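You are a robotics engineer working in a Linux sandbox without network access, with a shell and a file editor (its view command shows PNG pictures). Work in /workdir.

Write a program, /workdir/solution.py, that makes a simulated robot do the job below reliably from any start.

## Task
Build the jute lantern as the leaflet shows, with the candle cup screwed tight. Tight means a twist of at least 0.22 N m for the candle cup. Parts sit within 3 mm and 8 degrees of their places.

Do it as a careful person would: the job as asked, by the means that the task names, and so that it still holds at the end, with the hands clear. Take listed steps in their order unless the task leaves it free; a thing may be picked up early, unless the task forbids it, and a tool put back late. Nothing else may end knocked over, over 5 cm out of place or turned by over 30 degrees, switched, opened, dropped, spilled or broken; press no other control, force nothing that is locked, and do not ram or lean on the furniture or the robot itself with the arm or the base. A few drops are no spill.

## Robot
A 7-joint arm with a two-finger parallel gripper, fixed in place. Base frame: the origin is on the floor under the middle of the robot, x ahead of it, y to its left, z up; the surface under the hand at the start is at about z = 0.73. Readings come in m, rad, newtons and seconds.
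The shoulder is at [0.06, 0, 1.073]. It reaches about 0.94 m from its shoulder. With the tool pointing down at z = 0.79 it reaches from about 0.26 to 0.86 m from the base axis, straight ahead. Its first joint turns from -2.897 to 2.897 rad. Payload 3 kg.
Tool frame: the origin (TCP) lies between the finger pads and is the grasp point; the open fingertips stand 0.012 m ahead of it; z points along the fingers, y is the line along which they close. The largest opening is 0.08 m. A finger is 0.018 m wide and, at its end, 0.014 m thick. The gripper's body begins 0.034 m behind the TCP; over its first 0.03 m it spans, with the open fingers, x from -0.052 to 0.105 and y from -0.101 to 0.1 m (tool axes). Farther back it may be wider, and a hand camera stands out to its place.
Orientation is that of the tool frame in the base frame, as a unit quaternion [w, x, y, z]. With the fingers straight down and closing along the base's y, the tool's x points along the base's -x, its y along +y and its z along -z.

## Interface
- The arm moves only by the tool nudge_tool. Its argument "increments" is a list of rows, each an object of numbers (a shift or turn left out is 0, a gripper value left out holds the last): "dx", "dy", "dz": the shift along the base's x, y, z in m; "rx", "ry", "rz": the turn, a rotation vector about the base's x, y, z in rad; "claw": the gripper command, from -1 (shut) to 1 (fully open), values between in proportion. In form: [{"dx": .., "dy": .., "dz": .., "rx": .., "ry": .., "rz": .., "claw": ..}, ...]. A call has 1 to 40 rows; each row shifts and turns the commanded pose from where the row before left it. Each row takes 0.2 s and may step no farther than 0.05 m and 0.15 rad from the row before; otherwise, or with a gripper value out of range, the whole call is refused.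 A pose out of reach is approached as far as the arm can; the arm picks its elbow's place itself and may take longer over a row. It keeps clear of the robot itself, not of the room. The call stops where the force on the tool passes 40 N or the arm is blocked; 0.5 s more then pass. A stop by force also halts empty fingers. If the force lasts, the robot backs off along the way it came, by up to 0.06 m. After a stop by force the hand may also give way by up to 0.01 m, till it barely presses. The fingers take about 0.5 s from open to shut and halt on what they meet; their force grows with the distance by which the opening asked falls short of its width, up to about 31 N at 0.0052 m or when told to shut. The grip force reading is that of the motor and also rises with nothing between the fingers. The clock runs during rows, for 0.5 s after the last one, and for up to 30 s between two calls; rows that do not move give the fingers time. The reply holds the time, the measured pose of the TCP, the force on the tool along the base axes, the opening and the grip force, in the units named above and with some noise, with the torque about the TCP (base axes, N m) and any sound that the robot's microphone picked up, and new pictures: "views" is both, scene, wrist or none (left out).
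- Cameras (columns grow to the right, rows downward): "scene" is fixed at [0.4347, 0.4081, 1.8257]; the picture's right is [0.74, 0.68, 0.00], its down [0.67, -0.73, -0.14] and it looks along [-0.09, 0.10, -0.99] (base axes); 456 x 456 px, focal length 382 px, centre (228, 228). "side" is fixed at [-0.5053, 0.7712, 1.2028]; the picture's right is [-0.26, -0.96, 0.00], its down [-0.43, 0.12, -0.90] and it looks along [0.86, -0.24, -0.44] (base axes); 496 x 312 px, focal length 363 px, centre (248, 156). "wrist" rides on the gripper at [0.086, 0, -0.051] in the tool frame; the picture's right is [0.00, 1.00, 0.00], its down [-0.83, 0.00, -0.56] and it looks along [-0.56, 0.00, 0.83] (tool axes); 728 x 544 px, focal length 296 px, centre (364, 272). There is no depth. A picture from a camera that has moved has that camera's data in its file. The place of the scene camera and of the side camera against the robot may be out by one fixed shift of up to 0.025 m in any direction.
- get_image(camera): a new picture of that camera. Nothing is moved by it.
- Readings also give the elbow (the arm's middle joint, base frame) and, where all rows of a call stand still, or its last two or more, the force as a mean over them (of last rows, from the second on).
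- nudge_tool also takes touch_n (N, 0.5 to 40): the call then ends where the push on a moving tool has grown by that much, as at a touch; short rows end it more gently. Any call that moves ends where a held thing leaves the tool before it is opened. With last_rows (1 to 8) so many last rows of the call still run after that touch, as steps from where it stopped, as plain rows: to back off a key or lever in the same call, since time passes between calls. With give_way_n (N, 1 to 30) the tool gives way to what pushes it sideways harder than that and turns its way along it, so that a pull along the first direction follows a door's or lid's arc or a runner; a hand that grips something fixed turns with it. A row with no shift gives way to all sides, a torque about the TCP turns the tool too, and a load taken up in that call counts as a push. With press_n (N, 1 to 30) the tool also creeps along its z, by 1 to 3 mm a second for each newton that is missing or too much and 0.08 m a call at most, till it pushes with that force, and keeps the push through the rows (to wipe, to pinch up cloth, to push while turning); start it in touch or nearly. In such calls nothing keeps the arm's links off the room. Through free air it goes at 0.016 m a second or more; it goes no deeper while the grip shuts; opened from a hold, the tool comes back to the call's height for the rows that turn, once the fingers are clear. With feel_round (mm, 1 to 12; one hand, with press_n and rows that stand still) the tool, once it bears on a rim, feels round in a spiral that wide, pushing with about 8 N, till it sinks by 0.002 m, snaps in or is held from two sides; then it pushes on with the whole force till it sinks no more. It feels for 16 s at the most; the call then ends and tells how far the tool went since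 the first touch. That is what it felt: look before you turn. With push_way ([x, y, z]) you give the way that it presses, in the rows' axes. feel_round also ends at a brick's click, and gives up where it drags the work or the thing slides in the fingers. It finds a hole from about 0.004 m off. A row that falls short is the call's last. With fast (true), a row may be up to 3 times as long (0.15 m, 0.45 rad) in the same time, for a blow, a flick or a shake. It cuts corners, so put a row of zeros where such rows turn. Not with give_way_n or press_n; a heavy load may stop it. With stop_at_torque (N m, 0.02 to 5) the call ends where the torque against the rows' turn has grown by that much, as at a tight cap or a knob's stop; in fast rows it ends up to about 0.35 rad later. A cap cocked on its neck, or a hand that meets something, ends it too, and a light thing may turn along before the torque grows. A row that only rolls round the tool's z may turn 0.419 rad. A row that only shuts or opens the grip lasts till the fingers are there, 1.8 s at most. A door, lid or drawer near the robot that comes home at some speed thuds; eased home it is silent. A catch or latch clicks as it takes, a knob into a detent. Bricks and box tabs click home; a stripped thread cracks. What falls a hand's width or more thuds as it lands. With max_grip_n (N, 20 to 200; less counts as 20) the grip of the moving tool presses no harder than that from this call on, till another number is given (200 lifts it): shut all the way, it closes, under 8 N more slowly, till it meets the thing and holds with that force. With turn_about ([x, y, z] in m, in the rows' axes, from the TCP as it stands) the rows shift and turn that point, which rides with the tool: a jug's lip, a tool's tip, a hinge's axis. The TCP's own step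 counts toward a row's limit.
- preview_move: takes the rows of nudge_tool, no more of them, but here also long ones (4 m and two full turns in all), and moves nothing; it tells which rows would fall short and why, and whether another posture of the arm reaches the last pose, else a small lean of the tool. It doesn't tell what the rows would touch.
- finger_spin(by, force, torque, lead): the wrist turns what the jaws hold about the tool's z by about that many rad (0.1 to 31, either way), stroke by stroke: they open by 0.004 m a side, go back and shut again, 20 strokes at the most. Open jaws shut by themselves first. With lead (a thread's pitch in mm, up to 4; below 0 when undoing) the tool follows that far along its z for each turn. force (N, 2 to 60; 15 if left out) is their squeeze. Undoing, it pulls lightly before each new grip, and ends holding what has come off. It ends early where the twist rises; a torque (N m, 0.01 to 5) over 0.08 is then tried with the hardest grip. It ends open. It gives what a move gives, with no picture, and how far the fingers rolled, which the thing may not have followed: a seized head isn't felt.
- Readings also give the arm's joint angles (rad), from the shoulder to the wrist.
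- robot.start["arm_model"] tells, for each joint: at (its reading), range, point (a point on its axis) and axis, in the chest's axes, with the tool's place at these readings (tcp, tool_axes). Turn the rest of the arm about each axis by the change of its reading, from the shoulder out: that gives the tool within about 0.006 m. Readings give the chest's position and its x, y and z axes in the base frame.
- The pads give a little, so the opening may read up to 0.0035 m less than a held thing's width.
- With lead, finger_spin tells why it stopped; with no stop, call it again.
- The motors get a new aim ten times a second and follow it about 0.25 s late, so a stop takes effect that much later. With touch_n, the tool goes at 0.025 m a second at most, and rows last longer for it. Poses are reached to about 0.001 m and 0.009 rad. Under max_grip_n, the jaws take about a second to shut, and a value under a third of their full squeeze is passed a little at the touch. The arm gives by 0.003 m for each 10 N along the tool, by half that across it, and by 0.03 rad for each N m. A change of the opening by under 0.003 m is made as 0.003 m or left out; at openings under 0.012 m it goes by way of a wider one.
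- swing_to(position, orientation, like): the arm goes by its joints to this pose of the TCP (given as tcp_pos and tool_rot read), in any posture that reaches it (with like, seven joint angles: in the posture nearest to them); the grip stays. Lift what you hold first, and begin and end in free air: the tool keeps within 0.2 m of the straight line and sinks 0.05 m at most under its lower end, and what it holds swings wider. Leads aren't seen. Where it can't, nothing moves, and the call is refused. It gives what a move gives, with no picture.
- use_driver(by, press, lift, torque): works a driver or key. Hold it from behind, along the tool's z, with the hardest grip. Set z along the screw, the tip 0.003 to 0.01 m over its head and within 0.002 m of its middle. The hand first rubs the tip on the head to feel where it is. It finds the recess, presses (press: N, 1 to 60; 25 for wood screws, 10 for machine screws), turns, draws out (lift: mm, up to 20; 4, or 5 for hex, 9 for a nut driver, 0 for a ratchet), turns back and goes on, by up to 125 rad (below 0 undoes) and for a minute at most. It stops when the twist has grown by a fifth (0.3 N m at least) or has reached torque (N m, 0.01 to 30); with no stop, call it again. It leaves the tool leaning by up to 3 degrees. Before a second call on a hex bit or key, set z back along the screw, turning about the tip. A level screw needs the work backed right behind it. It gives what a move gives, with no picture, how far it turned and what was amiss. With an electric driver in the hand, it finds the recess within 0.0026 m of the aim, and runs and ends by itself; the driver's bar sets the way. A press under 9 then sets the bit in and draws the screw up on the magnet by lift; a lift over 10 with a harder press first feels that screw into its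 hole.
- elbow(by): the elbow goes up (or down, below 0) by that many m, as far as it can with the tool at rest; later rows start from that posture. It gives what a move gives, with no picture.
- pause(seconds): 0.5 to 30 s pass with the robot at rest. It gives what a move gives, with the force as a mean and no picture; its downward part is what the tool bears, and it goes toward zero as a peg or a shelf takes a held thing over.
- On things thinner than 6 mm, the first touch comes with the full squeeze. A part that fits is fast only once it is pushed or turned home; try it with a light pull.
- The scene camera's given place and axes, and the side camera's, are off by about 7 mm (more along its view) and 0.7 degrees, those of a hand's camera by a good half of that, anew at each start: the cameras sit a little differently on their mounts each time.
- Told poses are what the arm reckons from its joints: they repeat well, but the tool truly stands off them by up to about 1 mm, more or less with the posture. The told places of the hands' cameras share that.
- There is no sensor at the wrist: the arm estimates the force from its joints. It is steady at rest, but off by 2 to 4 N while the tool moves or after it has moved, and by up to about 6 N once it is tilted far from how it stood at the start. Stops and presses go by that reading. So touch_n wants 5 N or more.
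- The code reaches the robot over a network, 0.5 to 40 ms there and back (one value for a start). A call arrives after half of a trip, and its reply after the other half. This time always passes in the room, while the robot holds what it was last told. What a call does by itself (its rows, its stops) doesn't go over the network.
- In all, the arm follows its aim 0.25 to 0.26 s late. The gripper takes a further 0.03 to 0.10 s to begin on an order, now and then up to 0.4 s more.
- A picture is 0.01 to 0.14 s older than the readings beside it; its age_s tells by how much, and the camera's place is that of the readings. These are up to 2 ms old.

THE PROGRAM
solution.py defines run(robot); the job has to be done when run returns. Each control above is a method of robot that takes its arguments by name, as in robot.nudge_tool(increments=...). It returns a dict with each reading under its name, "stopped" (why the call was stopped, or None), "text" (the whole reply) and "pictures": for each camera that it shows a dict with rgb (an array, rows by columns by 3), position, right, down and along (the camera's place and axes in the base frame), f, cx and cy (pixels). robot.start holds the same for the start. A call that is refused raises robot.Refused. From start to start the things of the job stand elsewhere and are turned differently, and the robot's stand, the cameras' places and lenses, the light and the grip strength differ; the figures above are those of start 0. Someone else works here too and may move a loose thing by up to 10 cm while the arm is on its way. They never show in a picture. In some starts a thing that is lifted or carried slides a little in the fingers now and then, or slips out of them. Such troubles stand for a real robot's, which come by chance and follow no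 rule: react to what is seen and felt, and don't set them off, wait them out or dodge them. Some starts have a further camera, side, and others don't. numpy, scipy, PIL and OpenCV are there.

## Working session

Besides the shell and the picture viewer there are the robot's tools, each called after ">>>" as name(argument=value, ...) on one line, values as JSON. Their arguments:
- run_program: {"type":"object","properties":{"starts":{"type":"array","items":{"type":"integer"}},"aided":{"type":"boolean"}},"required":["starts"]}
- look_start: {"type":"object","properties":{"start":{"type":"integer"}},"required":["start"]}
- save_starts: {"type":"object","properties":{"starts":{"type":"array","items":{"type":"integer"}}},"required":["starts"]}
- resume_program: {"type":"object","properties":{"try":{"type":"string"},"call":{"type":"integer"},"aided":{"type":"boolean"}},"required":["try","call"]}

Start 0 reads:
t: 0.0
tcp_pos: [0.3784, 0.3288, 0.9958]
tool_rot: [0.0, 0.0, 1.0, 0.0]
force: [0.0, 0.0, 0.0]
ft_torque: [0.0, 0.0, 0.0]
grip_width: 0.0802
finger_force: 0.0
joint angles: [0.801, -0.166, 0.002, 2.47, 0.0, 0.838, 0.801]
elbow: [0.0802, 0.021, 1.3981]
chest position: [0.0001, 0.0, 1.073]
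chest axes: [[1.0, 0.0, 0.0], [0.0, 1.0, 0.0], [0.0, 0.0, 1.0]]
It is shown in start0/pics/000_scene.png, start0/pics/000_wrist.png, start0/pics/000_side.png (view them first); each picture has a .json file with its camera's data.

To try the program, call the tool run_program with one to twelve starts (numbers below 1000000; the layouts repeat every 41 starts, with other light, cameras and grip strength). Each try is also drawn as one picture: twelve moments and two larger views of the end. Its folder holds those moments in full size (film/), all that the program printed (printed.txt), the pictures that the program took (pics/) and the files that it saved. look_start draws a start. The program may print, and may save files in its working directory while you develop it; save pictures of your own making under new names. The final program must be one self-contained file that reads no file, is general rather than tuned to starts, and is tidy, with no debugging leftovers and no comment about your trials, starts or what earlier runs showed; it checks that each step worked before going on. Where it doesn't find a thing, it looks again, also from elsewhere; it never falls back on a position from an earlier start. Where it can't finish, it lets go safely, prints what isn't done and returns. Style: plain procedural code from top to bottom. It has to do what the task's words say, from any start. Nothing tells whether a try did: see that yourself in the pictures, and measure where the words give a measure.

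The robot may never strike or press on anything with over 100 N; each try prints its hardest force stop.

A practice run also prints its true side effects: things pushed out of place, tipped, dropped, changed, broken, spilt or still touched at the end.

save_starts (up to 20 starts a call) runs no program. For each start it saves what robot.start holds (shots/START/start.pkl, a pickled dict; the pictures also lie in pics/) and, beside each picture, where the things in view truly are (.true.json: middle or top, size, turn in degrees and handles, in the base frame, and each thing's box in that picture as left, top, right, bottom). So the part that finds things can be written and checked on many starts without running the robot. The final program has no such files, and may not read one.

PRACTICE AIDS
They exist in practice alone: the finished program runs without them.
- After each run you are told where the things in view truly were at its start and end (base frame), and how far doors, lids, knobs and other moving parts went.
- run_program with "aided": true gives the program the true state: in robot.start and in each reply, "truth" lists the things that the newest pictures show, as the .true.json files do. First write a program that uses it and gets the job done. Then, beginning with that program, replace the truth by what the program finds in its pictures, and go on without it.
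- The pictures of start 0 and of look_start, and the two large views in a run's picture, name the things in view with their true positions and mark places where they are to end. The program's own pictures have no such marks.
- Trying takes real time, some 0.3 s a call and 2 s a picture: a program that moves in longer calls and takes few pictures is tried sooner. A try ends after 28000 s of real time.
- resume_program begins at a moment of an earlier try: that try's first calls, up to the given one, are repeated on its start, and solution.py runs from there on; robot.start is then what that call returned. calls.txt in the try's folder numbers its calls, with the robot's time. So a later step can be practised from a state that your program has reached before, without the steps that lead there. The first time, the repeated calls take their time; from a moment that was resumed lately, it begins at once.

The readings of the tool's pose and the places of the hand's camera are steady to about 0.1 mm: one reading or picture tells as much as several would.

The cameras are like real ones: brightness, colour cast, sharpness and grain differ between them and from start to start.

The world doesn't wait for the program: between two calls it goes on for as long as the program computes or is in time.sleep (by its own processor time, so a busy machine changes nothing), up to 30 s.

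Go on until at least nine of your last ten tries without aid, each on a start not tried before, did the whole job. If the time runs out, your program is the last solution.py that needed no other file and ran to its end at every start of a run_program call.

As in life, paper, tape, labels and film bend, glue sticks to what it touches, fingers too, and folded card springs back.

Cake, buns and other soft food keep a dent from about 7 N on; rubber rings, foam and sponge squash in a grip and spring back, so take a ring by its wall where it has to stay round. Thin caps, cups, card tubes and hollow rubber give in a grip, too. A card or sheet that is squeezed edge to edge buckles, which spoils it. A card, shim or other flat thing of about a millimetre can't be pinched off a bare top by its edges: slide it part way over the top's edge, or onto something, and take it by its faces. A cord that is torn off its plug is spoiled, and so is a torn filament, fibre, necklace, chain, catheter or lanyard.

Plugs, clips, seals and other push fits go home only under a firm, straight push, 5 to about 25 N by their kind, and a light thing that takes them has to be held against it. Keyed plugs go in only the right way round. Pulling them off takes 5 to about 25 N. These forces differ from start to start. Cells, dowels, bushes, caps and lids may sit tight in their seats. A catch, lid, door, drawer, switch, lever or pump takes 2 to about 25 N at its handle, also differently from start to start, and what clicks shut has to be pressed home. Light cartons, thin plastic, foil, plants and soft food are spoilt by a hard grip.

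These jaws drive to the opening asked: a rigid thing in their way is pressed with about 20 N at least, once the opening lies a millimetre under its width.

```bash
cd /workdir; ls -laR . | head -50; for f in start0/pics/*.json; do echo $f; cat $f; echo; done; nproc; free -g; python3 -V
```

```text
.:
total 16
drwxr-xr-x  4 agent agent 4096 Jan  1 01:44 .
drwxr-xr-x 22 root  root  4096 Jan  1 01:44 ..
drwxr-xr-x  2 agent agent 4096 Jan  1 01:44 pics
drwxr-xr-x  3 agent agent 4096 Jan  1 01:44 start0

./pics:
total 8
drwxr-xr-x 2 agent agent 4096 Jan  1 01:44 .
drwxr-xr-x 4 agent agent 4096 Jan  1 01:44 ..

./start0:
total 12
drwxr-xr-x 3 agent agent 4096 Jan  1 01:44 .
drwxr-xr-x 4 agent agent 4096 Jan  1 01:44 ..
drwxr-xr-x 2 agent agent 4096 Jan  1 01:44 pics

./start0/pics:
total 1216
drwxr-xr-x 2 agent agent   4096 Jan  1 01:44 .
drwxr-xr-x 3 agent agent   4096 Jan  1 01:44 ..
-rw-r--r-- 1 agent agent    195 Jan  1  1970 000_scene.json
-rw-r--r-- 1 agent agent 319592 Jan  1  1970 000_scene.png
-rw-r--r-- 1 agent agent    198 Jan  1  1970 000_side.json
-rw-r--r-- 1 agent agent 259599 Jan  1  1970 000_side.png
-rw-r--r-- 1 agent agent    196 Jan  1  1970 000_wrist.json
-rw-r--r-- 1 agent agent 638614 Jan  1  1970 000_wrist.png
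start0/pics/000_scene.json
{"position": [0.4347, 0.4081, 1.8257], "right": [0.7366, 0.6764, 0.0], "down": [0.6701, -0.7297, -0.1361], "along": [-0.092, 0.1002, -0.9907], "f": 382.2, "cx": 228.0, "cy": 228.0, "age_s": 0.06}
start0/pics/000_side.json
{"position": [-0.5053, 0.7712, 1.2028], "right": [-0.2635, -0.9646, 0.0], "down": [-0.4284, 0.117, -0.896], "along": [0.8643, -0.2361, -0.4441], "f": 362.7, "cx": 248.0, "cy": 156.0, "age_s": 0.066}
start0/pics/000_wrist.json
{"position": [0.2924, 0.3297, 1.0477], "right": [0.0014, 1.0, -0.0002], "down": [0.8266, -0.001, 0.5629], "along": [0.5629, -0.0009, -0.8266], "f": 295.9, "cx": 364.0, "cy": 272.0, "age_s": 0.029}
2
               total        used        free      shared  buff/cache   available
Mem:               3           0           3           0           0           3
Swap:              0           0           0
Python 3.13.15
```

View /workdir/start0/pics/000_scene.png

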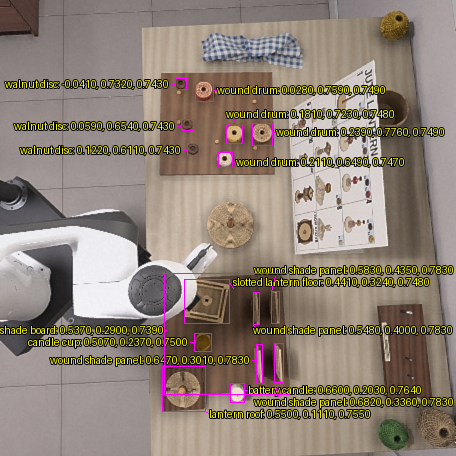

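View /workdir/start0/pics/000_wrist.png

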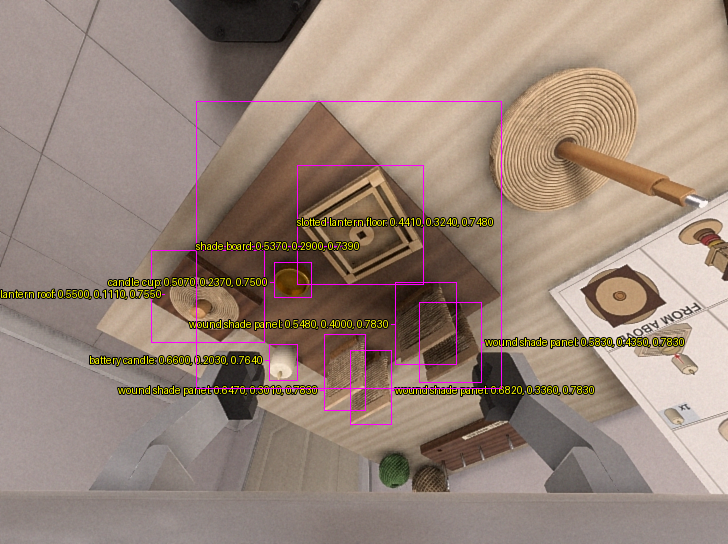

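View /workdir/start0/pics/000_side.png

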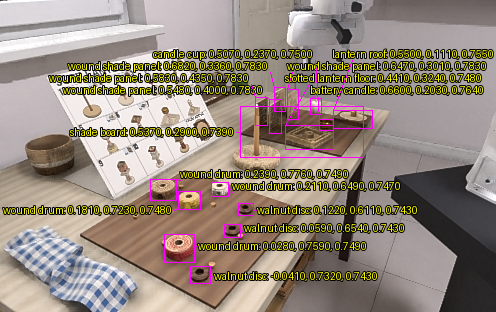

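>>> save_starts(starts=[0,1,2,3,4,5,6,7,8,9,10,11,12,13,14,15,16,17,18,19])

```text
shots/0: start.pkl, pics/000_scene.true.json, pics/000_wrist.true.json, pics/000_side.true.json
shots/1: start.pkl, pics/000_scene.true.json, pics/000_wrist.true.json, pics/000_side.true.json
shots/2: start.pkl, pics/000_scene.true.json, pics/000_wrist.true.json, pics/000_side.true.json
shots/3: start.pkl, pics/000_scene.true.json, pics/000_wrist.true.json, pics/000_side.true.json
shots/4: start.pkl, pics/000_scene.true.json, pics/000_wrist.true.json, pics/000_side.true.json
shots/5: start.pkl, pics/000_scene.true.json, pics/000_wrist.true.json, pics/000_side.true.json
shots/6: start.pkl, pics/000_scene.true.json, pics/000_wrist.true.json, pics/000_side.true.json
shots/7: start.pkl, pics/000_scene.true.json, pics/000_wrist.true.json, pics/000_side.true.json
shots/8: start.pkl, pics/000_scene.true.json, pics/000_wrist.true.json, pics/000_side.true.json
shots/9: start.pkl, pics/000_scene.true.json, pics/000_wrist.true.json, pics/000_side.true.json
shots/10: start.pkl, pics/000_scene.true.json, pics/000_wrist.true.json, pics/000_side.true.json
shots/11: start.pkl, pics/000_scene.true.json, pics/000_wrist.true.json, pics/000_side.true.json
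shots/12: start.pkl, pics/000_scene.true.json, pics/000_wrist.true.json, pics/000_side.true.json
shots/13: start.pkl, pics/000_scene.true.json, pics/000_wrist.true.json, pics/000_side.true.json
shots/14: start.pkl, pics/000_scene.true.json, pics/000_wrist.true.json, pics/000_side.true.json
shots/15: start.pkl, pics/000_scene.true.json, pics/000_wrist.true.json, pics/000_side.true.json
shots/16: start.pkl, pics/000_scene.true.json, pics/000_wrist.true.json, pics/000_side.true.json
shots/17: start.pkl, pics/000_scene.true.json, pics/000_wrist.true.json, pics/000_side.true.json
shots/18: start.pkl, pics/000_scene.true.json, pics/000_wrist.true.json, pics/000_side.true.json
shots/19: start.pkl, pics/000_scene.true.json, pics/000_wrist.true.json, pics/000_side.true.json
```

```bash
cd /workdir; ls -R shots | head -30; cat shots/0/pics/*scene.true.json
```

```text
shots:
0
1
10
11
12
13
14
15
16
17
18
19
2
3
4
5
6
7
8
9

shots/0:
pics
start.pkl

shots/0/pics:
000_scene.json
000_scene.png
000_scene.true.json
{"time_s": 0.0, "things": [{"name": "wound drum", "centre": [0.239, 0.776, 0.749], "size": [0.058, 0.058, 0.022], "yaw": 48.0, "tilt": 0, "foot_top_z": [0.738, 0.76], "box": [252, 123, 272, 145]}, {"name": "walnut disc", "centre": [-0.041, 0.732, 0.743], "size": [0.032, 0.032, 0.01], "yaw": -51.0, "tilt": 0, "foot_top_z": [0.738, 0.748], "box": [175, 78, 186, 89]}, {"name": "wound drum", "centre": [0.028, 0.759, 0.749], "size": [0.052, 0.052, 0.022], "yaw": 159.0, "tilt": 0, "foot_top_z": [0.738, 0.76], "box": [195, 81, 213, 101]}, {"name": "walnut disc", "centre": [0.059, 0.654, 0.743], "size": [0.032, 0.032, 0.01], "yaw": -139.0, "tilt": 0, "foot_top_z": [0.738, 0.748], "box": [181, 119, 193, 130]}, {"name": "wound drum", "centre": [0.181, 0.723, 0.748], "size": [0.046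, 0.046, 0.02], "yaw": 85.0, "tilt": 0, "foot_top_z": [0.738, 0.758], "box": [226, 125, 242, 143]}, {"name": "walnut disc", "centre": [0.122, 0.611, 0.743], "size": [0.032, 0.032, 0.01], "yaw": -121.0, "tilt": 0, "foot_top_z": [0.738, 0.748], "box": [187, 143, 199, 155]}, {"name": "wound drum", "centre": [0.211, 0.649, 0.747], "size": [0.04, 0.04, 0.018], "yaw": -84.0, "tilt": 0, "foot_top_z": [0.738, 0.756], "box": [218, 152, 232, 167]}, {"name": "slotted lantern floor", "centre": [0.441, 0.324, 0.748], "size": [0.104, 0.104, 0.02], "yaw": 122.0, "tilt": 0, "foot_top_z": [0.738, 0.758], "box": [184, 279, 229, 323]}, {"name": "battery candle", "centre": [0.66, 0.203, 0.764], "size": [0.036, 0.036, 0.053], "yaw": 144.0, "tilt": 0, "foot_top_z": [0.738, 0.791], "box": [230, 383, 244, 402]}, {"name": "wound shade panel", "centre": [0.548, 0.4, 0.783], "size": [0.076, 0.007, 0.09], "yaw": -45.0, "tilt": 0, "foot_top_z": [0.738, 0.828], "box": [253, 292, 259, 324]}, {"name": "wound shade panel", "centre": [0.583, 0.435, 0.783], "size": [0.076, 0.007, 0.09], "yaw": -45.0, "tilt": 0, "foot_top_z": [0.738, 0.828], "box": [271, 291, 279, 323]}, {"name": "wound shade panel", "centre": [0.647, 0.301, 0.783], "size": [0.076, 0.007, 0.09], "yaw": -45.0, "tilt": 0, "foot_top_z": [0.738, 0.828], "box": [256, 344, 262, 383]}, {"name": "wound shade panel", "centre": [0.682, 0.336, 0.783], "size": [0.076, 0.007, 0.09], "yaw": -45.0, "tilt": 0, "foot_top_z": [0.738, 0.828], "box": [274, 343, 283, 382]}, {"name": "lantern roof", "centre": [0.55, 0.111, 0.755], "size": [0.108, 0.108, 0.036], "yaw": -45.0, "tilt": 3, "foot_top_z": [0.733, 0.778], "box": [162, 366, 205, 411]}, {"name": "candle cup", "centre": [0.507, 0.237, 0.75], "size": [0.044, 0.044, 0.024], "yaw": -12.0, "tilt": 0, "foot_top_z":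 [0.738, 0.762], "box": [194, 333, 211, 351]}, {"name": "shade board", "centre": [0.537, 0.29, 0.739], "size": [0.31, 0.33, 0.019], "yaw": -45.0, "tilt": 0, "foot_top_z": [0.73, 0.749], "box": [164, 273, 289, 394]}]}
```

```bash
cd /workdir; ls; cat > /tmp/a.py <<'E'
import pickle,json,numpy as np
s=pickle.load(open('shots/0/start.pkl','rb'))
for k,v in s.items():
    if k=='pictures':
        for c,p in v.items(): print(c,{a:(b.shape if a=='rgb' else b) for a,b in p.items()})
    else: print(k,v)
for i in range(20):
    s=pickle.load(open(f'shots/{i}/start.pkl','rb'))
    print(i,s['tcp_pos'],s['tool_rot'],[(c,p['rgb'].shape,round(p['f']),np.round(p['position'],2)) for c,p in s['pictures'].items()])
E
python3 /tmp/a.py
```

```text
pics
shots
start0
stopped None
text t: 0.0
tcp_pos: [0.3784, 0.3288, 0.9958]
tool_rot: [0.0, 0.0, 1.0, 0.0]
force: [0.0, 0.0, 0.0]
ft_torque: [0.0, 0.0, 0.0]
grip_width: 0.0802
finger_force: 0.0
joint angles: [0.801, -0.166, 0.002, 2.47, 0.0, 0.838, 0.801]
elbow: [0.0802, 0.021, 1.3981]
chest position: [0.0001, 0.0, 1.073]
chest axes: [[1.0, 0.0, 0.0], [0.0, 1.0, 0.0], [0.0, 0.0, 1.0]]
t 0.0
tcp_pos [0.3784, 0.3288, 0.9958]
tool_rot [0.0, 0.0, 1.0, 0.0]
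force [0.0, 0.0, 0.0]
ft_torque [0.0, 0.0, 0.0]
grip_width 0.0802
finger_force 0.0
joint angles [0.801, -0.166, 0.002, 2.47, 0.0, 0.838, 0.801]
elbow [0.0802, 0.021, 1.3981]
chest position [0.0001, 0.0, 1.073]
chest axes [[1.0, 0.0, 0.0], [0.0, 1.0, 0.0], [0.0, 0.0, 1.0]]
scene {'position': array([0.4347, 0.4081, 1.8257]), 'right': array([0.7366, 0.6764, 0.    ]), 'down': array([ 0.6701, -0.7297, -0.1361]), 'along': array([-0.092 ,  0.1002, -0.9907]), 'f': 382.2, 'cx': 228.0, 'cy': 228.0, 'age_s': 0.06, 'rgb': (456, 456, 3)}
wrist {'position': array([0.2924, 0.3297, 1.0477]), 'right': array([ 1.4e-03,  1.0e+00, -2.0e-04]), 'down': array([ 0.8266, -0.001 ,  0.5629]), 'along': array([ 0.5629, -0.0009, -0.8266]), 'f': 295.9, 'cx': 364.0, 'cy': 272.0, 'age_s': 0.029, 'rgb': (544, 728, 3)}
side {'position': array([-0.5053,  0.7712,  1.2028]), 'right': array([-0.2635, -0.9646,  0.    ]), 'down': array([-0.4284,  0.117 , -0.896 ]), 'along': array([ 0.8643, -0.2361, -0.4441]), 'f': 362.7, 'cx': 248.0, 'cy': 156.0, 'age_s': 0.066, 'rgb': (312, 496, 3)}
arm_model {'at': [0.80041, -0.16616, 0.00105, 2.46947, -0.00017, 0.83811, 0.80146], 'range': [[-2.86234, 2.86234], [-1.72788, 1.72788], [-2.86234, 2.86234], [0.10472, 3.03687], [-2.86234, 2.86234], [-0.57596, 3.12414], [-3.64774, 2.07694]], 'point': [[0.06, 0.0, 0.0], [0.06, 0.0, 0.0], [0.0236, -0.0375, 0.3116], [0.0802, 0.0209, 0.3253], [0.3172, 0.2656, 0.1299], [0.3172, 0.2656, 0.1299], [0.3785, 0.3288, 0.0229]], 'axis': [[0.0, 0.0, 1.0], [-0.7176, 0.6965, 0.0], [-0.1152, -0.1187, 0.9862], [-0.7183, 0.6957, -0.0002], [0.5174, 0.534, -0.6687], [-0.7184, 0.6956, -0.0003], [0.0004, 0.0, -1.0]], 'slides': [False, False, False, False, False, False, False], 'tcp': [0.3785, 0.3288, -0.0771], 'tool_axes': [[-1.0, -0.0001, -0.0004], [-0.0001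, 1.0, 0.0], [0.0004, 0.0, -1.0]]}
0 [0.3784, 0.3288, 0.9958] [0.0, 0.0, 1.0, 0.0] [('scene', (456, 456, 3), 382, array([0.43, 0.41, 1.83])), ('wrist', (544, 728, 3), 296, array([0.29, 0.33, 1.05])), ('side', (312, 496, 3), 363, array([-0.51,  0.77,  1.2 ]))]
1 [0.429, -0.1662, 1.0676] [0.0, 0.001, 1.0, 0.0] [('scene', (456, 456, 3), 626, array([ 0.44, -0.19,  2.18])), ('wrist', (544, 728, 3), 296, array([ 0.34, -0.17,  1.12])), ('side', (312, 496, 3), 380, array([0.69, 0.49, 1.25]))]
2 [0.4207, 0.2407, 1.0821] [-0.001, 0.001, 1.0, 0.0] [('scene', (456, 456, 3), 364, array([0.25, 0.48, 1.79])), ('wrist', (544, 728, 3), 296, array([0.34, 0.24, 1.14])), ('side', (312, 496, 3), 353, array([-0.48,  0.82,  1.19]))]
3 [-0.0689, 0.3875, 1.0488] [0.0, 0.0, 1.0, 0.0] [('scene', (456, 456, 3), 449, array([0.2 , 0.23, 1.8 ])), ('wrist', (544, 728, 3), 296, array([-0.16,  0.39,  1.1 ])), ('side', (312, 496, 3), 393, array([ 0.44, -0.43,  1.23]))]
4 [0.4384, -0.0559, 1.023] [0.0, 0.0, 1.0, 0.0] [('scene', (456, 456, 3), 374, array([0.73, 0.34, 1.8 ])), ('wrist', (544, 728, 3), 296, array([ 0.35, -0.06,  1.08])), ('side', (312, 496, 3), 429, array([-0.23,  0.82,  1.15]))]
5 [0.246, 0.3371, 0.9982] [0.0, 0.0, 1.0, 0.0] [('scene', (456, 456, 3), 443, array([0.15, 0.26, 1.8 ])), ('wrist', (544, 728, 3), 296, array([0.16, 0.34, 1.05])), ('side', (312, 496, 3), 429, array([ 0.8 , -0.74,  1.33]))]
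6 [0.3783, 0.1036, 1.0846] [0.0, 0.002, 1.0, 0.003] [('scene', (456, 456, 3), 624, array([0.16, 0.2 , 2.13])), ('wrist', (544, 728, 3), 296, array([0.29, 0.1 , 1.14])), ('side', (312, 496, 3), 387, array([0.05, 0.88, 1.13]))]
7 [-0.046, 0.4722, 1.0733] [0.0, 0.0, 1.0, 0.0] [('scene', (456, 456, 3), 435, array([0.3 , 0.27, 1.82])), ('wrist', (544, 728, 3), 296, array([-0.13,  0.47,  1.12])), ('side', (312, 496, 3), 369, array([-0.48,  0.79,  1.2 ]))]
8 [0.4189, 0.0841, 1.0166] [0.0, -0.001, 1.0, 0.0] [('scene', (456, 456, 3), 371, array([0.32, 0.13, 1.84])), ('wrist', (544, 728, 3), 296, array([0.33, 0.08, 1.07])), ('side', (312, 496, 3), 429, array([ 0.18, -0.7 ,  1.09]))]
9 [0.2672, 0.4738, 1.054] [0.0, 0.001, 1.0, 0.001] [('scene', (456, 456, 3), 469, array([0.32, 0.59, 1.8 ])), ('wrist', (544, 728, 3), 296, array([0.18, 0.47, 1.11])), ('side', (312, 496, 3), 387, array([-0.48,  0.73,  1.23]))]
10 [0.1552, 0.4522, 0.9915] [0.0, 0.0, 1.0, 0.0] [('scene', (456, 456, 3), 420, array([0.16, 0.48, 1.75])), ('wrist', (544, 728, 3), 296, array([0.07, 0.45, 1.04])), ('side', (312, 496, 3), 429, array([0.04, 1.4 , 1.15]))]
11 [0.4393, 0.168, 1.0142] [0.0, 0.0, 1.0, 0.0] [('scene', (456, 456, 3), 439, array([0.68, 0.06, 1.77])), ('wrist', (544, 728, 3), 296, array([0.35, 0.17, 1.07])), ('side', (312, 496, 3), 356, array([ 0.24, -0.62,  1.28]))]
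12 [0.4486, -0.2047, 0.9798] [0.0, -0.001, 1.0, 0.001] [('scene', (456, 456, 3), 431, array([0.31, 0.14, 1.79])), ('wrist', (544, 728, 3), 296, array([ 0.36, -0.2 ,  1.03])), ('side', (312, 496, 3), 354, array([0.18, 0.95, 1.22]))]
13 [-0.0051, 0.4029, 0.9914] [-0.001, 0.0, 1.0, 0.001] [('scene', (456, 456, 3), 610, array([-0.1 ,  0.23,  2.1 ])), ('wrist', (544, 728, 3), 296, array([-0.09,  0.4 ,  1.04])), ('side', (312, 496, 3), 423, array([ 0.43, -0.48,  1.23]))]
14 [0.4889, 0.0909, 1.0439] [0.0, 0.0, 1.0, 0.0] [('scene', (456, 456, 3), 471, array([-0.05,  0.39,  1.78])), ('wrist', (544, 728, 3), 296, array([0.4 , 0.09, 1.1 ])), ('side', (312, 496, 3), 411, array([-0.56,  0.43,  1.27]))]
15 [0.4418, -0.1273, 0.9953] [0.0, -0.001, 1.0, 0.0] [('scene', (456, 456, 3), 415, array([0.36, 0.18, 1.78])), ('wrist', (544, 728, 3), 296, array([ 0.36, -0.13,  1.05])), ('side', (312, 496, 3), 429, array([-0.02,  0.73,  1.12]))]
16 [0.3888, 0.1071, 1.0738] [0.0, 0.0, 1.0, 0.0] [('scene', (456, 456, 3), 435, array([0.31, 0.23, 1.83])), ('wrist', (544, 728, 3), 296, array([0.3 , 0.11, 1.13])), ('side', (312, 496, 3), 429, array([-0.15,  1.1 ,  1.38]))]
17 [0.3864, 0.4049, 0.9958] [0.0, 0.0, 1.0, 0.0] [('scene', (456, 456, 3), 432, array([ 0.73, -0.02,  1.79])), ('wrist', (544, 728, 3), 296, array([0.3 , 0.4 , 1.05])), ('side', (312, 496, 3), 429, array([-0.2 ,  0.85,  1.08]))]
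18 [0.3746, 0.4162, 1.0085] [0.0, 0.0, 1.0, 0.0] [('scene', (456, 456, 3), 518, array([0.13, 0.04, 2.13])), ('wrist', (544, 728, 3), 296, array([0.29, 0.42, 1.06])), ('side', (312, 496, 3), 429, array([-0.56,  0.51,  1.05]))]
19 [0.3497, -0.2165, 1.0526] [0.0, -0.002, 1.0, -0.001] [('scene', (456, 456, 3), 434, array([0.17, 0.26, 1.79])), ('wrist', (544, 728, 3), 296, array([ 0.26, -0.22,  1.1 ])), ('side', (312, 496, 3), 429, array([-0.16,  1.18,  1.19]))]
```

```bash
cd /workdir; mkdir -p v; cat > /tmp/b.py <<'E'
import pickle,json,numpy as np,cv2
from PIL import Image
ims=[pickle.load(open(f'shots/{i}/start.pkl','rb'))['pictures']['scene']['rgb'] for i in range(20)]
ims=[cv2.resize(i,(456,456)) for i in ims]
for k in range(2):
    a=np.vstack([np.hstack(ims[k*9+r*3:k*9+r*3+3]) for r in range(3)])
    Image.fromarray(a).save(f'v/scenes{k}.png')
E
python3 /tmp/b.py
```

```text
(no output)
```

View /workdir/v/scenes0.png

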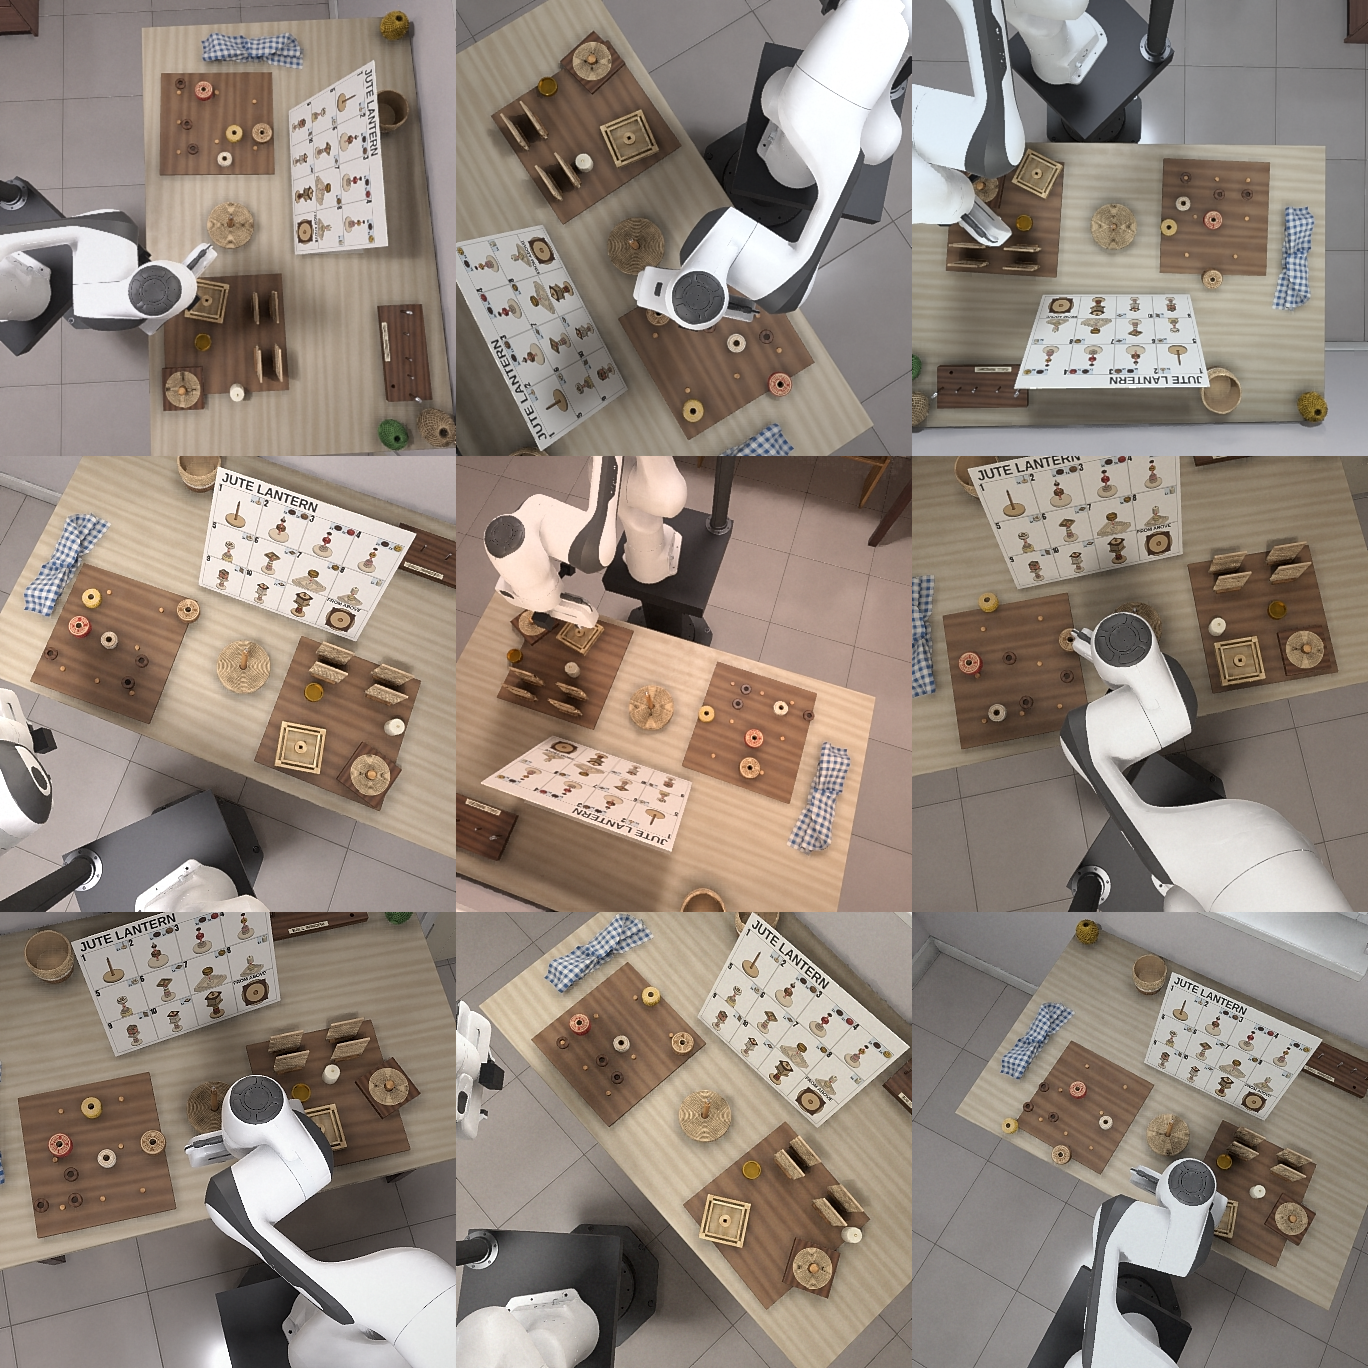

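View /workdir/v/scenes1.png

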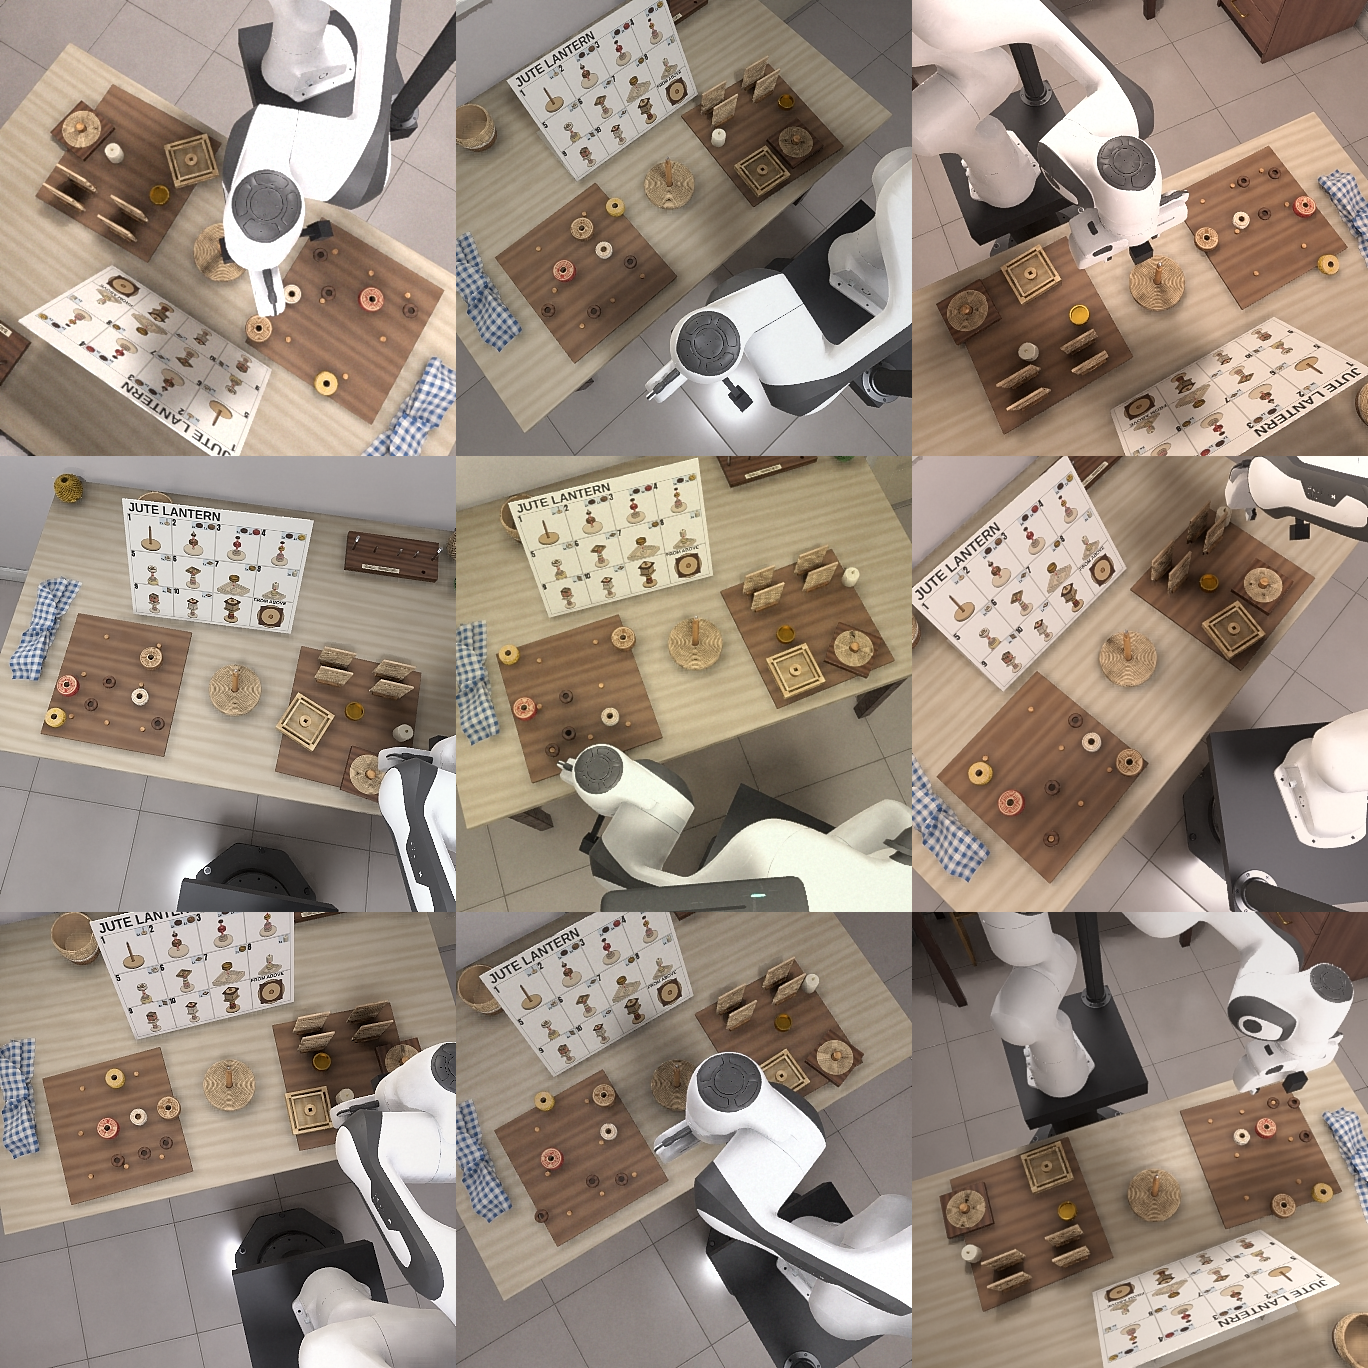

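```bash
cd /workdir; cat > /tmp/a.py <<'E'
import pickle,json,numpy as np,glob
for i in range(20):
    T={}
    for f in glob.glob(f'shots/{i}/pics/*.true.json'):
        d=json.load(open(f))
        for t in d['things']:
            T[(t['name'],tuple(t['centre']))]=t
        if set(d)-{'time_s','things'}: print(d.keys())
    b=[t for t in T.values() if t['name']=='shade board']
    print('==',i, b and (b[0]['centre'],b[0]['yaw'],b[0]['size']))
    if not b: continue
    b=b[0];a=np.radians(b['yaw']);R=np.array([[np.cos(a),np.sin(a)],[-np.sin(a),np.cos(a)]])
    print('   robot at',np.round(R@(-np.array(b['centre'][:2])),3))
    if i<6:
      for k in sorted(T):
        t=T[k]
        print('  ',t['name'],np.round(R@(np.array(t['centre'][:2])-b['centre'][:2]),3),t['size'],(t['yaw']-b['yaw']+180)%360-180,t['tilt'],t['foot_top_z'],[x for x in t if x not in('name','centre','size','yaw','tilt','foot_top_z','box')])
E
python3 /tmp/a.py
```

```text
== 0 ([0.537, 0.29, 0.739], -45.0, [0.31, 0.33, 0.019])
   robot at [-0.175 -0.585]
   battery candle [0.148 0.025] [0.036, 0.036, 0.053] -171.0 0 [0.738, 0.791] []
   candle cup [ 0.016 -0.059] [0.044, 0.044, 0.024] 33.0 0 [0.738, 0.762] []
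   lantern roof [ 0.136 -0.117] [0.108, 0.108, 0.036] 0.0 3 [0.733, 0.778] []
   shade board [0. 0.] [0.31, 0.33, 0.019] 0.0 0 [0.73, 0.749] []
   slotted lantern floor [-0.092 -0.044] [0.104, 0.104, 0.02] 167.0 0 [0.738, 0.758] []
   walnut disc [-0.721 -0.096] [0.032, 0.032, 0.01] -6.0 0 [0.738, 0.748] []
   walnut disc [-0.595 -0.081] [0.032, 0.032, 0.01] -94.0 0 [0.738, 0.748] []
   walnut disc [-0.52  -0.066] [0.032, 0.032, 0.01] -76.0 0 [0.738, 0.748] []
   wound drum [-0.692 -0.028] [0.052, 0.052, 0.022] -156.0 0 [0.738, 0.76] []
   wound drum [-0.558  0.054] [0.046, 0.046, 0.02] 130.0 0 [0.738, 0.758] []
   wound drum [-0.484  0.023] [0.04, 0.04, 0.018] -39.0 0 [0.738, 0.756] []
   wound drum [-0.554  0.133] [0.058, 0.058, 0.022] 93.0 0 [0.738, 0.76] []
   wound shade panel [-0.07   0.086] [0.076, 0.007, 0.09] 0.0 0 [0.738, 0.828] []
   wound shade panel [-0.07   0.135] [0.076, 0.007, 0.09] 0.0 0 [0.738, 0.828] []
   wound shade panel [0.07  0.086] [0.076, 0.007, 0.09] 0.0 0 [0.738, 0.828] []
   wound shade panel [0.07  0.135] [0.076, 0.007, 0.09] 0.0 0 [0.738, 0.828] []
== 1 []
== 2 ([0.476, 0.212, 0.739], -49.0, [0.31, 0.33, 0.019])
   robot at [-0.152 -0.498]
   battery candle [0.094 0.021] [0.036, 0.036, 0.053] -99.0 0 [0.738, 0.791] []
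   candle cup [-0.06   0.015] [0.044, 0.044, 0.024] -180.0 0 [0.738, 0.762] []
   lantern roof [ 0.064 -0.078] [0.108, 0.108, 0.036] -96.0 0 [0.738, 0.774] []
   shade board [0. 0.] [0.31, 0.33, 0.019] 0.0 0 [0.73, 0.749] []
   slotted lantern floor [-0.084 -0.124] [0.104, 0.104, 0.02] 67.0 0 [0.738, 0.758] []
   walnut disc [-0.683 -0.113] [0.032, 0.032, 0.01] -152.0 0 [0.738, 0.748] []
   walnut disc [-0.602 -0.107] [0.032, 0.032, 0.01] 74.0 0 [0.738, 0.748] []
   walnut disc [-0.503 -0.147] [0.032, 0.032, 0.01] 2.0 0 [0.738, 0.748] []
   wound drum [-0.587 -0.032] [0.052, 0.052, 0.022] -36.0 0 [0.738, 0.76] []
   wound drum [-0.5   -0.073] [0.04, 0.04, 0.018] -22.0 0 [0.738, 0.756] []
   wound drum [-0.463 -0.003] [0.046, 0.046, 0.02] -16.0 0 [0.738, 0.758] []
   wound drum [-0.598  0.134] [0.058, 0.058, 0.022] -86.0 13 [0.73, 0.765] []
   wound shade panel [-0.07   0.085] [0.076, 0.007, 0.09] 0.0 0 [0.738, 0.828] []
   wound shade panel [-0.071  0.135] [0.076, 0.007, 0.09] 0.0 0 [0.738, 0.828] []
   wound shade panel [0.07  0.085] [0.076, 0.007, 0.09] 0.0 0 [0.738, 0.828] []
   wound shade panel [0.07  0.135] [0.076, 0.007, 0.09] 0.0 0 [0.738, 0.828] []
== 3 []
== 4 ([0.463, -0.123, 0.739], -90.0, [0.31, 0.33, 0.019])
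   robot at [-0.123 -0.463]
   battery candle [-0.034  0.02 ] [0.036, 0.036, 0.053] 19.0 0 [0.738, 0.791] []
   candle cup [0.15  0.033] [0.044, 0.044, 0.024] -136.0 0 [0.738, 0.762] []
   lantern roof [ 0.145 -0.089] [0.108, 0.108, 0.036] -28.0 0 [0.738, 0.774] []
   shade board [0. 0.] [0.31, 0.33, 0.019] 0.0 0 [0.73, 0.749] []
   slotted lantern floor [-0.005 -0.1  ] [0.104, 0.104, 0.02] 77.0 0 [0.738, 0.758] []
   walnut disc [-0.539 -0.086] [0.032, 0.032, 0.01] -95.0 0 [0.738, 0.748] []
   walnut disc [-0.732 -0.066] [0.032, 0.032, 0.01] 89.0 0 [0.738, 0.748] []
   walnut disc [-0.528 -0.035] [0.032, 0.032, 0.01] -81.0 0 [0.738, 0.748] []
   wound drum [-0.649 -0.06 ] [0.04, 0.04, 0.018] 16.0 0 [0.738, 0.756] []
   wound drum [-0.45   0.022] [0.046, 0.046, 0.02] 105.0 0 [0.738, 0.758] []
   wound drum [-0.598  0.049] [0.052, 0.052, 0.022] -131.0 0 [0.738, 0.76] []
   wound drum [-0.607  0.131] [0.058, 0.058, 0.022] 88.0 0 [0.738, 0.76] []
   wound shade panel [0.07  0.085] [0.076, 0.007, 0.09] 0.0 0 [0.738, 0.828] []
   wound shade panel [-0.07   0.085] [0.076, 0.007, 0.09] 0.0 0 [0.738, 0.828] []
   wound shade panel [0.07  0.135] [0.076, 0.007, 0.09] 0.0 0 [0.738, 0.828] []
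   wound shade panel [-0.07   0.135] [0.076, 0.007, 0.09] 0.0 0 [0.738, 0.828] []
== 5 []
== 6 []
== 7 []
== 8 []
== 9 []
== 10 []
== 11 []
== 12 ([0.586, -0.123, 0.739], -94.0, [0.31, 0.33, 0.019])
   robot at [-0.082 -0.593]
== 13 []
== 14 ([0.527, 0.133, 0.739], -45.0, [0.31, 0.33, 0.019])
   robot at [-0.279 -0.467]
== 15 ([0.577, -0.173, 0.739], -92.0, [0.31, 0.33, 0.019])
   robot at [-0.153 -0.583]
== 16 []
== 17 []
== 18 []
== 19 ([0.437, -0.221, 0.739], -89.0, [0.31, 0.33, 0.019])
   robot at [-0.229 -0.433]
```

```bash
cd /workdir; mkdir -p dev; cat > dev/lib.py <<'E'
import numpy as np, pickle
from scipy.spatial.transform import Rotation as Rot
def rot_of(q): return Rot.from_quat([q[1],q[2],q[3],q[0]]).as_matrix()
def quat_of(R):
    q=Rot.from_matrix(R).as_quat(); return [float(q[3]),float(q[0]),float(q[1]),float(q[2])]
def down(yaw,pitch=0.0):
    return Rot.from_euler('z',yaw).as_matrix()@Rot.from_euler('y',-pitch).as_matrix()@np.diag([-1.,1,-1])
class A:
    def __init__(s,robot):
        s.r=robot; s.last=robot.start; s.n=0
    def pos(s): return np.array(s.last['tcp_pos'])
    def R(s): return rot_of(s.last['tool_rot'])
    def go(s,p,R=None,step=0.04,rstep=0.14,claw=None,**kw):
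        d=np.array(p)-s.pos(); w=np.zeros(3) if R is None else Rot.from_matrix(R@s.R().T).as_rotvec()
        n=int(max(1,np.ceil(np.linalg.norm(d)/step),np.ceil(np.linalg.norm(w)/rstep)))
        row=dict(zip(('dx','dy','dz','rx','ry','rz'),map(float,np.r_[d,w]/n)))
        if claw is not None: row['claw']=claw
        while n>0:
            s.last=s.r.nudge_tool(increments=[row]*min(n,40),**kw); n-=40
            if s.last['stopped']: print('STOP',s.last['stopped']); break
        return s.last
    def claw(s,c,**kw):
        s.last=s.r.nudge_tool(increments=[{'claw':c}],**kw); return s.last
    def snap(s,name,cam='wrist'):
        r=s.r.get_image(camera=cam); s.last=r
        pickle.dump(r,open(name+'.pkl','wb')); return r
E
cat dev/lib.py > solution.py; cat >> solution.py <<'E'
def run(robot):
    a=A(robot)
    print(robot.start.keys())
    u=np.array([.707,-.707,0]); v=np.array([.707,.707,0]); Z=np.array([0,0,1.])
    c=np.array([0.44,0.84,0.85])
    a.go([0.378,0.33,1.1])
    R=down(np.pi/4,0.25)
    for k,(du,d) in enumerate([(0,0.3),(-0.1,0.2),(0.1,0.2)]):
        look=R@np.array([-.56,0,.83])
        cam=c+du*u-d*look
        p=cam-R@np.array([.086,0,-.051])
        r=a.go(p,R); print(p,r['text'])
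        a.snap(f'leaf{k}')
    a.go([0.25,0.6,1.1],down(np.pi/4))
    r=a.snap('ov'); print(r['text'],r.get('truth'))
E
```

```text
(no output)
```

>>> run_program(starts=[0], aided=true)

```text
start 0: the program crashed; ended at 4 s after 3 calls; force stops 0; side effects: none; picture: runs/002_start0/film.png
truly, at the start (base frame, m): wound drum middle [0.239, 0.776, 0.749], turned 48.0 degrees; walnut disc middle [-0.041, 0.732, 0.743], turned -51.0 degrees; wound drum middle [0.028, 0.759, 0.749], turned 159.0 degrees; walnut disc middle [0.059, 0.654, 0.743], turned -139.0 degrees; wound drum middle [0.181, 0.723, 0.748], turned 85.0 degrees; walnut disc middle [0.122, 0.611, 0.743], turned -121.0 degrees; wound drum middle [0.211, 0.649, 0.747], turned -84.0 degrees; slotted lantern floor middle [0.441, 0.324, 0.748], turned 122.0 degrees; battery candle middle [0.66, 0.203, 0.764], turned 144.0 degrees; wound shade panel middle [0.548, 0.4, 0.783], turned -45.0 degrees; wound shade panel middle [0.583, 0.435, 0.783], turned -45.0 degrees; wound shade panel middle [0.647, 0.301, 0.783], turned -45.0 degrees; wound shade panel middle [0.682, 0.336, 0.783], turned -45.0 degrees; lantern roof middle [0.55, 0.111, 0.755], turned -45.0 degrees; candle cup middle [0.507, 0.237, 0.75], turned -12.0 degrees; shade board middle [0.537, 0.29, 0.739], turned -45.0 degrees
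truly, at the end (base frame, m): wound drum middle [0.239, 0.776, 0.749], turned 48.0 degrees; walnut disc middle [-0.041, 0.732, 0.743], turned -51.0 degrees; wound drum middle [0.028, 0.759, 0.749], turned 159.0 degrees; walnut disc middle [0.059, 0.654, 0.743], turned -139.0 degrees; wound drum middle [0.181, 0.723, 0.748], turned 85.0 degrees; walnut disc middle [0.122, 0.611, 0.743], turned -121.0 degrees; wound drum middle [0.211, 0.649, 0.747], turned -84.0 degrees; slotted lantern floor middle [0.441, 0.324, 0.748], turned 122.0 degrees; battery candle middle [0.66, 0.203, 0.764], turned 144.0 degrees; wound shade panel middle [0.548, 0.4, 0.783], turned -45.0 degrees; wound shade panel middle [0.583, 0.435, 0.783], turned -45.0 degrees; wound shade panel middle [0.647, 0.301, 0.783], turned -45.0 degrees; wound shade panel middle [0.682, 0.336, 0.783], turned -45.0 degrees; lantern roof middle [0.55, 0.111, 0.755], turned -45.0 degrees; candle cup middle [0.507, 0.237, 0.75], turned -12.0 degrees; leaflet middle [0.463, 0.799, 0.863], turned -47.0 degrees
dict_keys(['stopped', 'text', 't', 'tcp_pos', 'tool_rot', 'force', 'ft_torque', 'grip_width', 'finger_force', 'joint angles', 'elbow', 'chest position', 'chest axes', 'truth', 'pictures', 'arm_model'])
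[0.34918147 0.74918147 1.02155753] t: 3.9
tcp_pos: [0.3484, 0.7502, 1.0224]
tool_rot: [0.115, -0.38, 0.916, 0.047]
force: [1.6, -0.3, 1.8]
ft_torque: [0.1, 0.01, -0.04]
grip_width: 0.0802
finger_force: 0.0
joint angles: [1.108, 0.789, 0.188, 1.091, -0.278, 1.059, 0.552]
elbow: [0.1718, 0.259, 1.238]
joints allow a turn about the tool's z of: [1.745, -4.363]
chest position: [0.0001, -0.0001, 1.073]
chest axes: [[1.0, 0.0, 0.0], [0.0, 1.0, 0.0001], [0.0, -0.0001, 1.0]]
Traceback (most recent call last):
  File "solution.py", line 38, in run
    r=a.go(p,R); print(p,r['text'])
  File "solution.py", line 14, in go
    d=np.array(p)-s.pos(); w=np.zeros(3) if R is None else Rot.from_matrix(R@s.R().T).as_rotvec()
                  ~~~~~^^
  File "solution.py", line 11, in pos
    def pos(s): return np.array(s.last['tcp_pos'])
                                ~~~~~~^^^^^^^^^^^
KeyError: 'tcp_pos'
```

```bash
cd /workdir; sed -i 's/r=s.r.get_image(camera=cam); s.last=r/r=s.r.get_image(camera=cam); r["last"]={k:v for k,v in s.last.items() if k!="pictures"}/' dev/lib.py solution.py; ls -R runs | head -40
```

```text
runs:
002_start0

runs/002_start0:
calls.txt
film
film.png
leaf0.pkl
pics
printed.txt
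solution.py

runs/002_start0/film:
00_0s.png
01_0s.png
02_0s.png
03_0s.png
04_0s.png
05_0s.png
06_4s.png
07_4s.png
08_4s.png
09_4s.png
10_4s.png
11_4s.png

runs/002_start0/pics:
000_scene.json
000_scene.png
000_side.json
000_side.png
000_wrist.json
000_wrist.png
003_wrist.json
003_wrist.png
```

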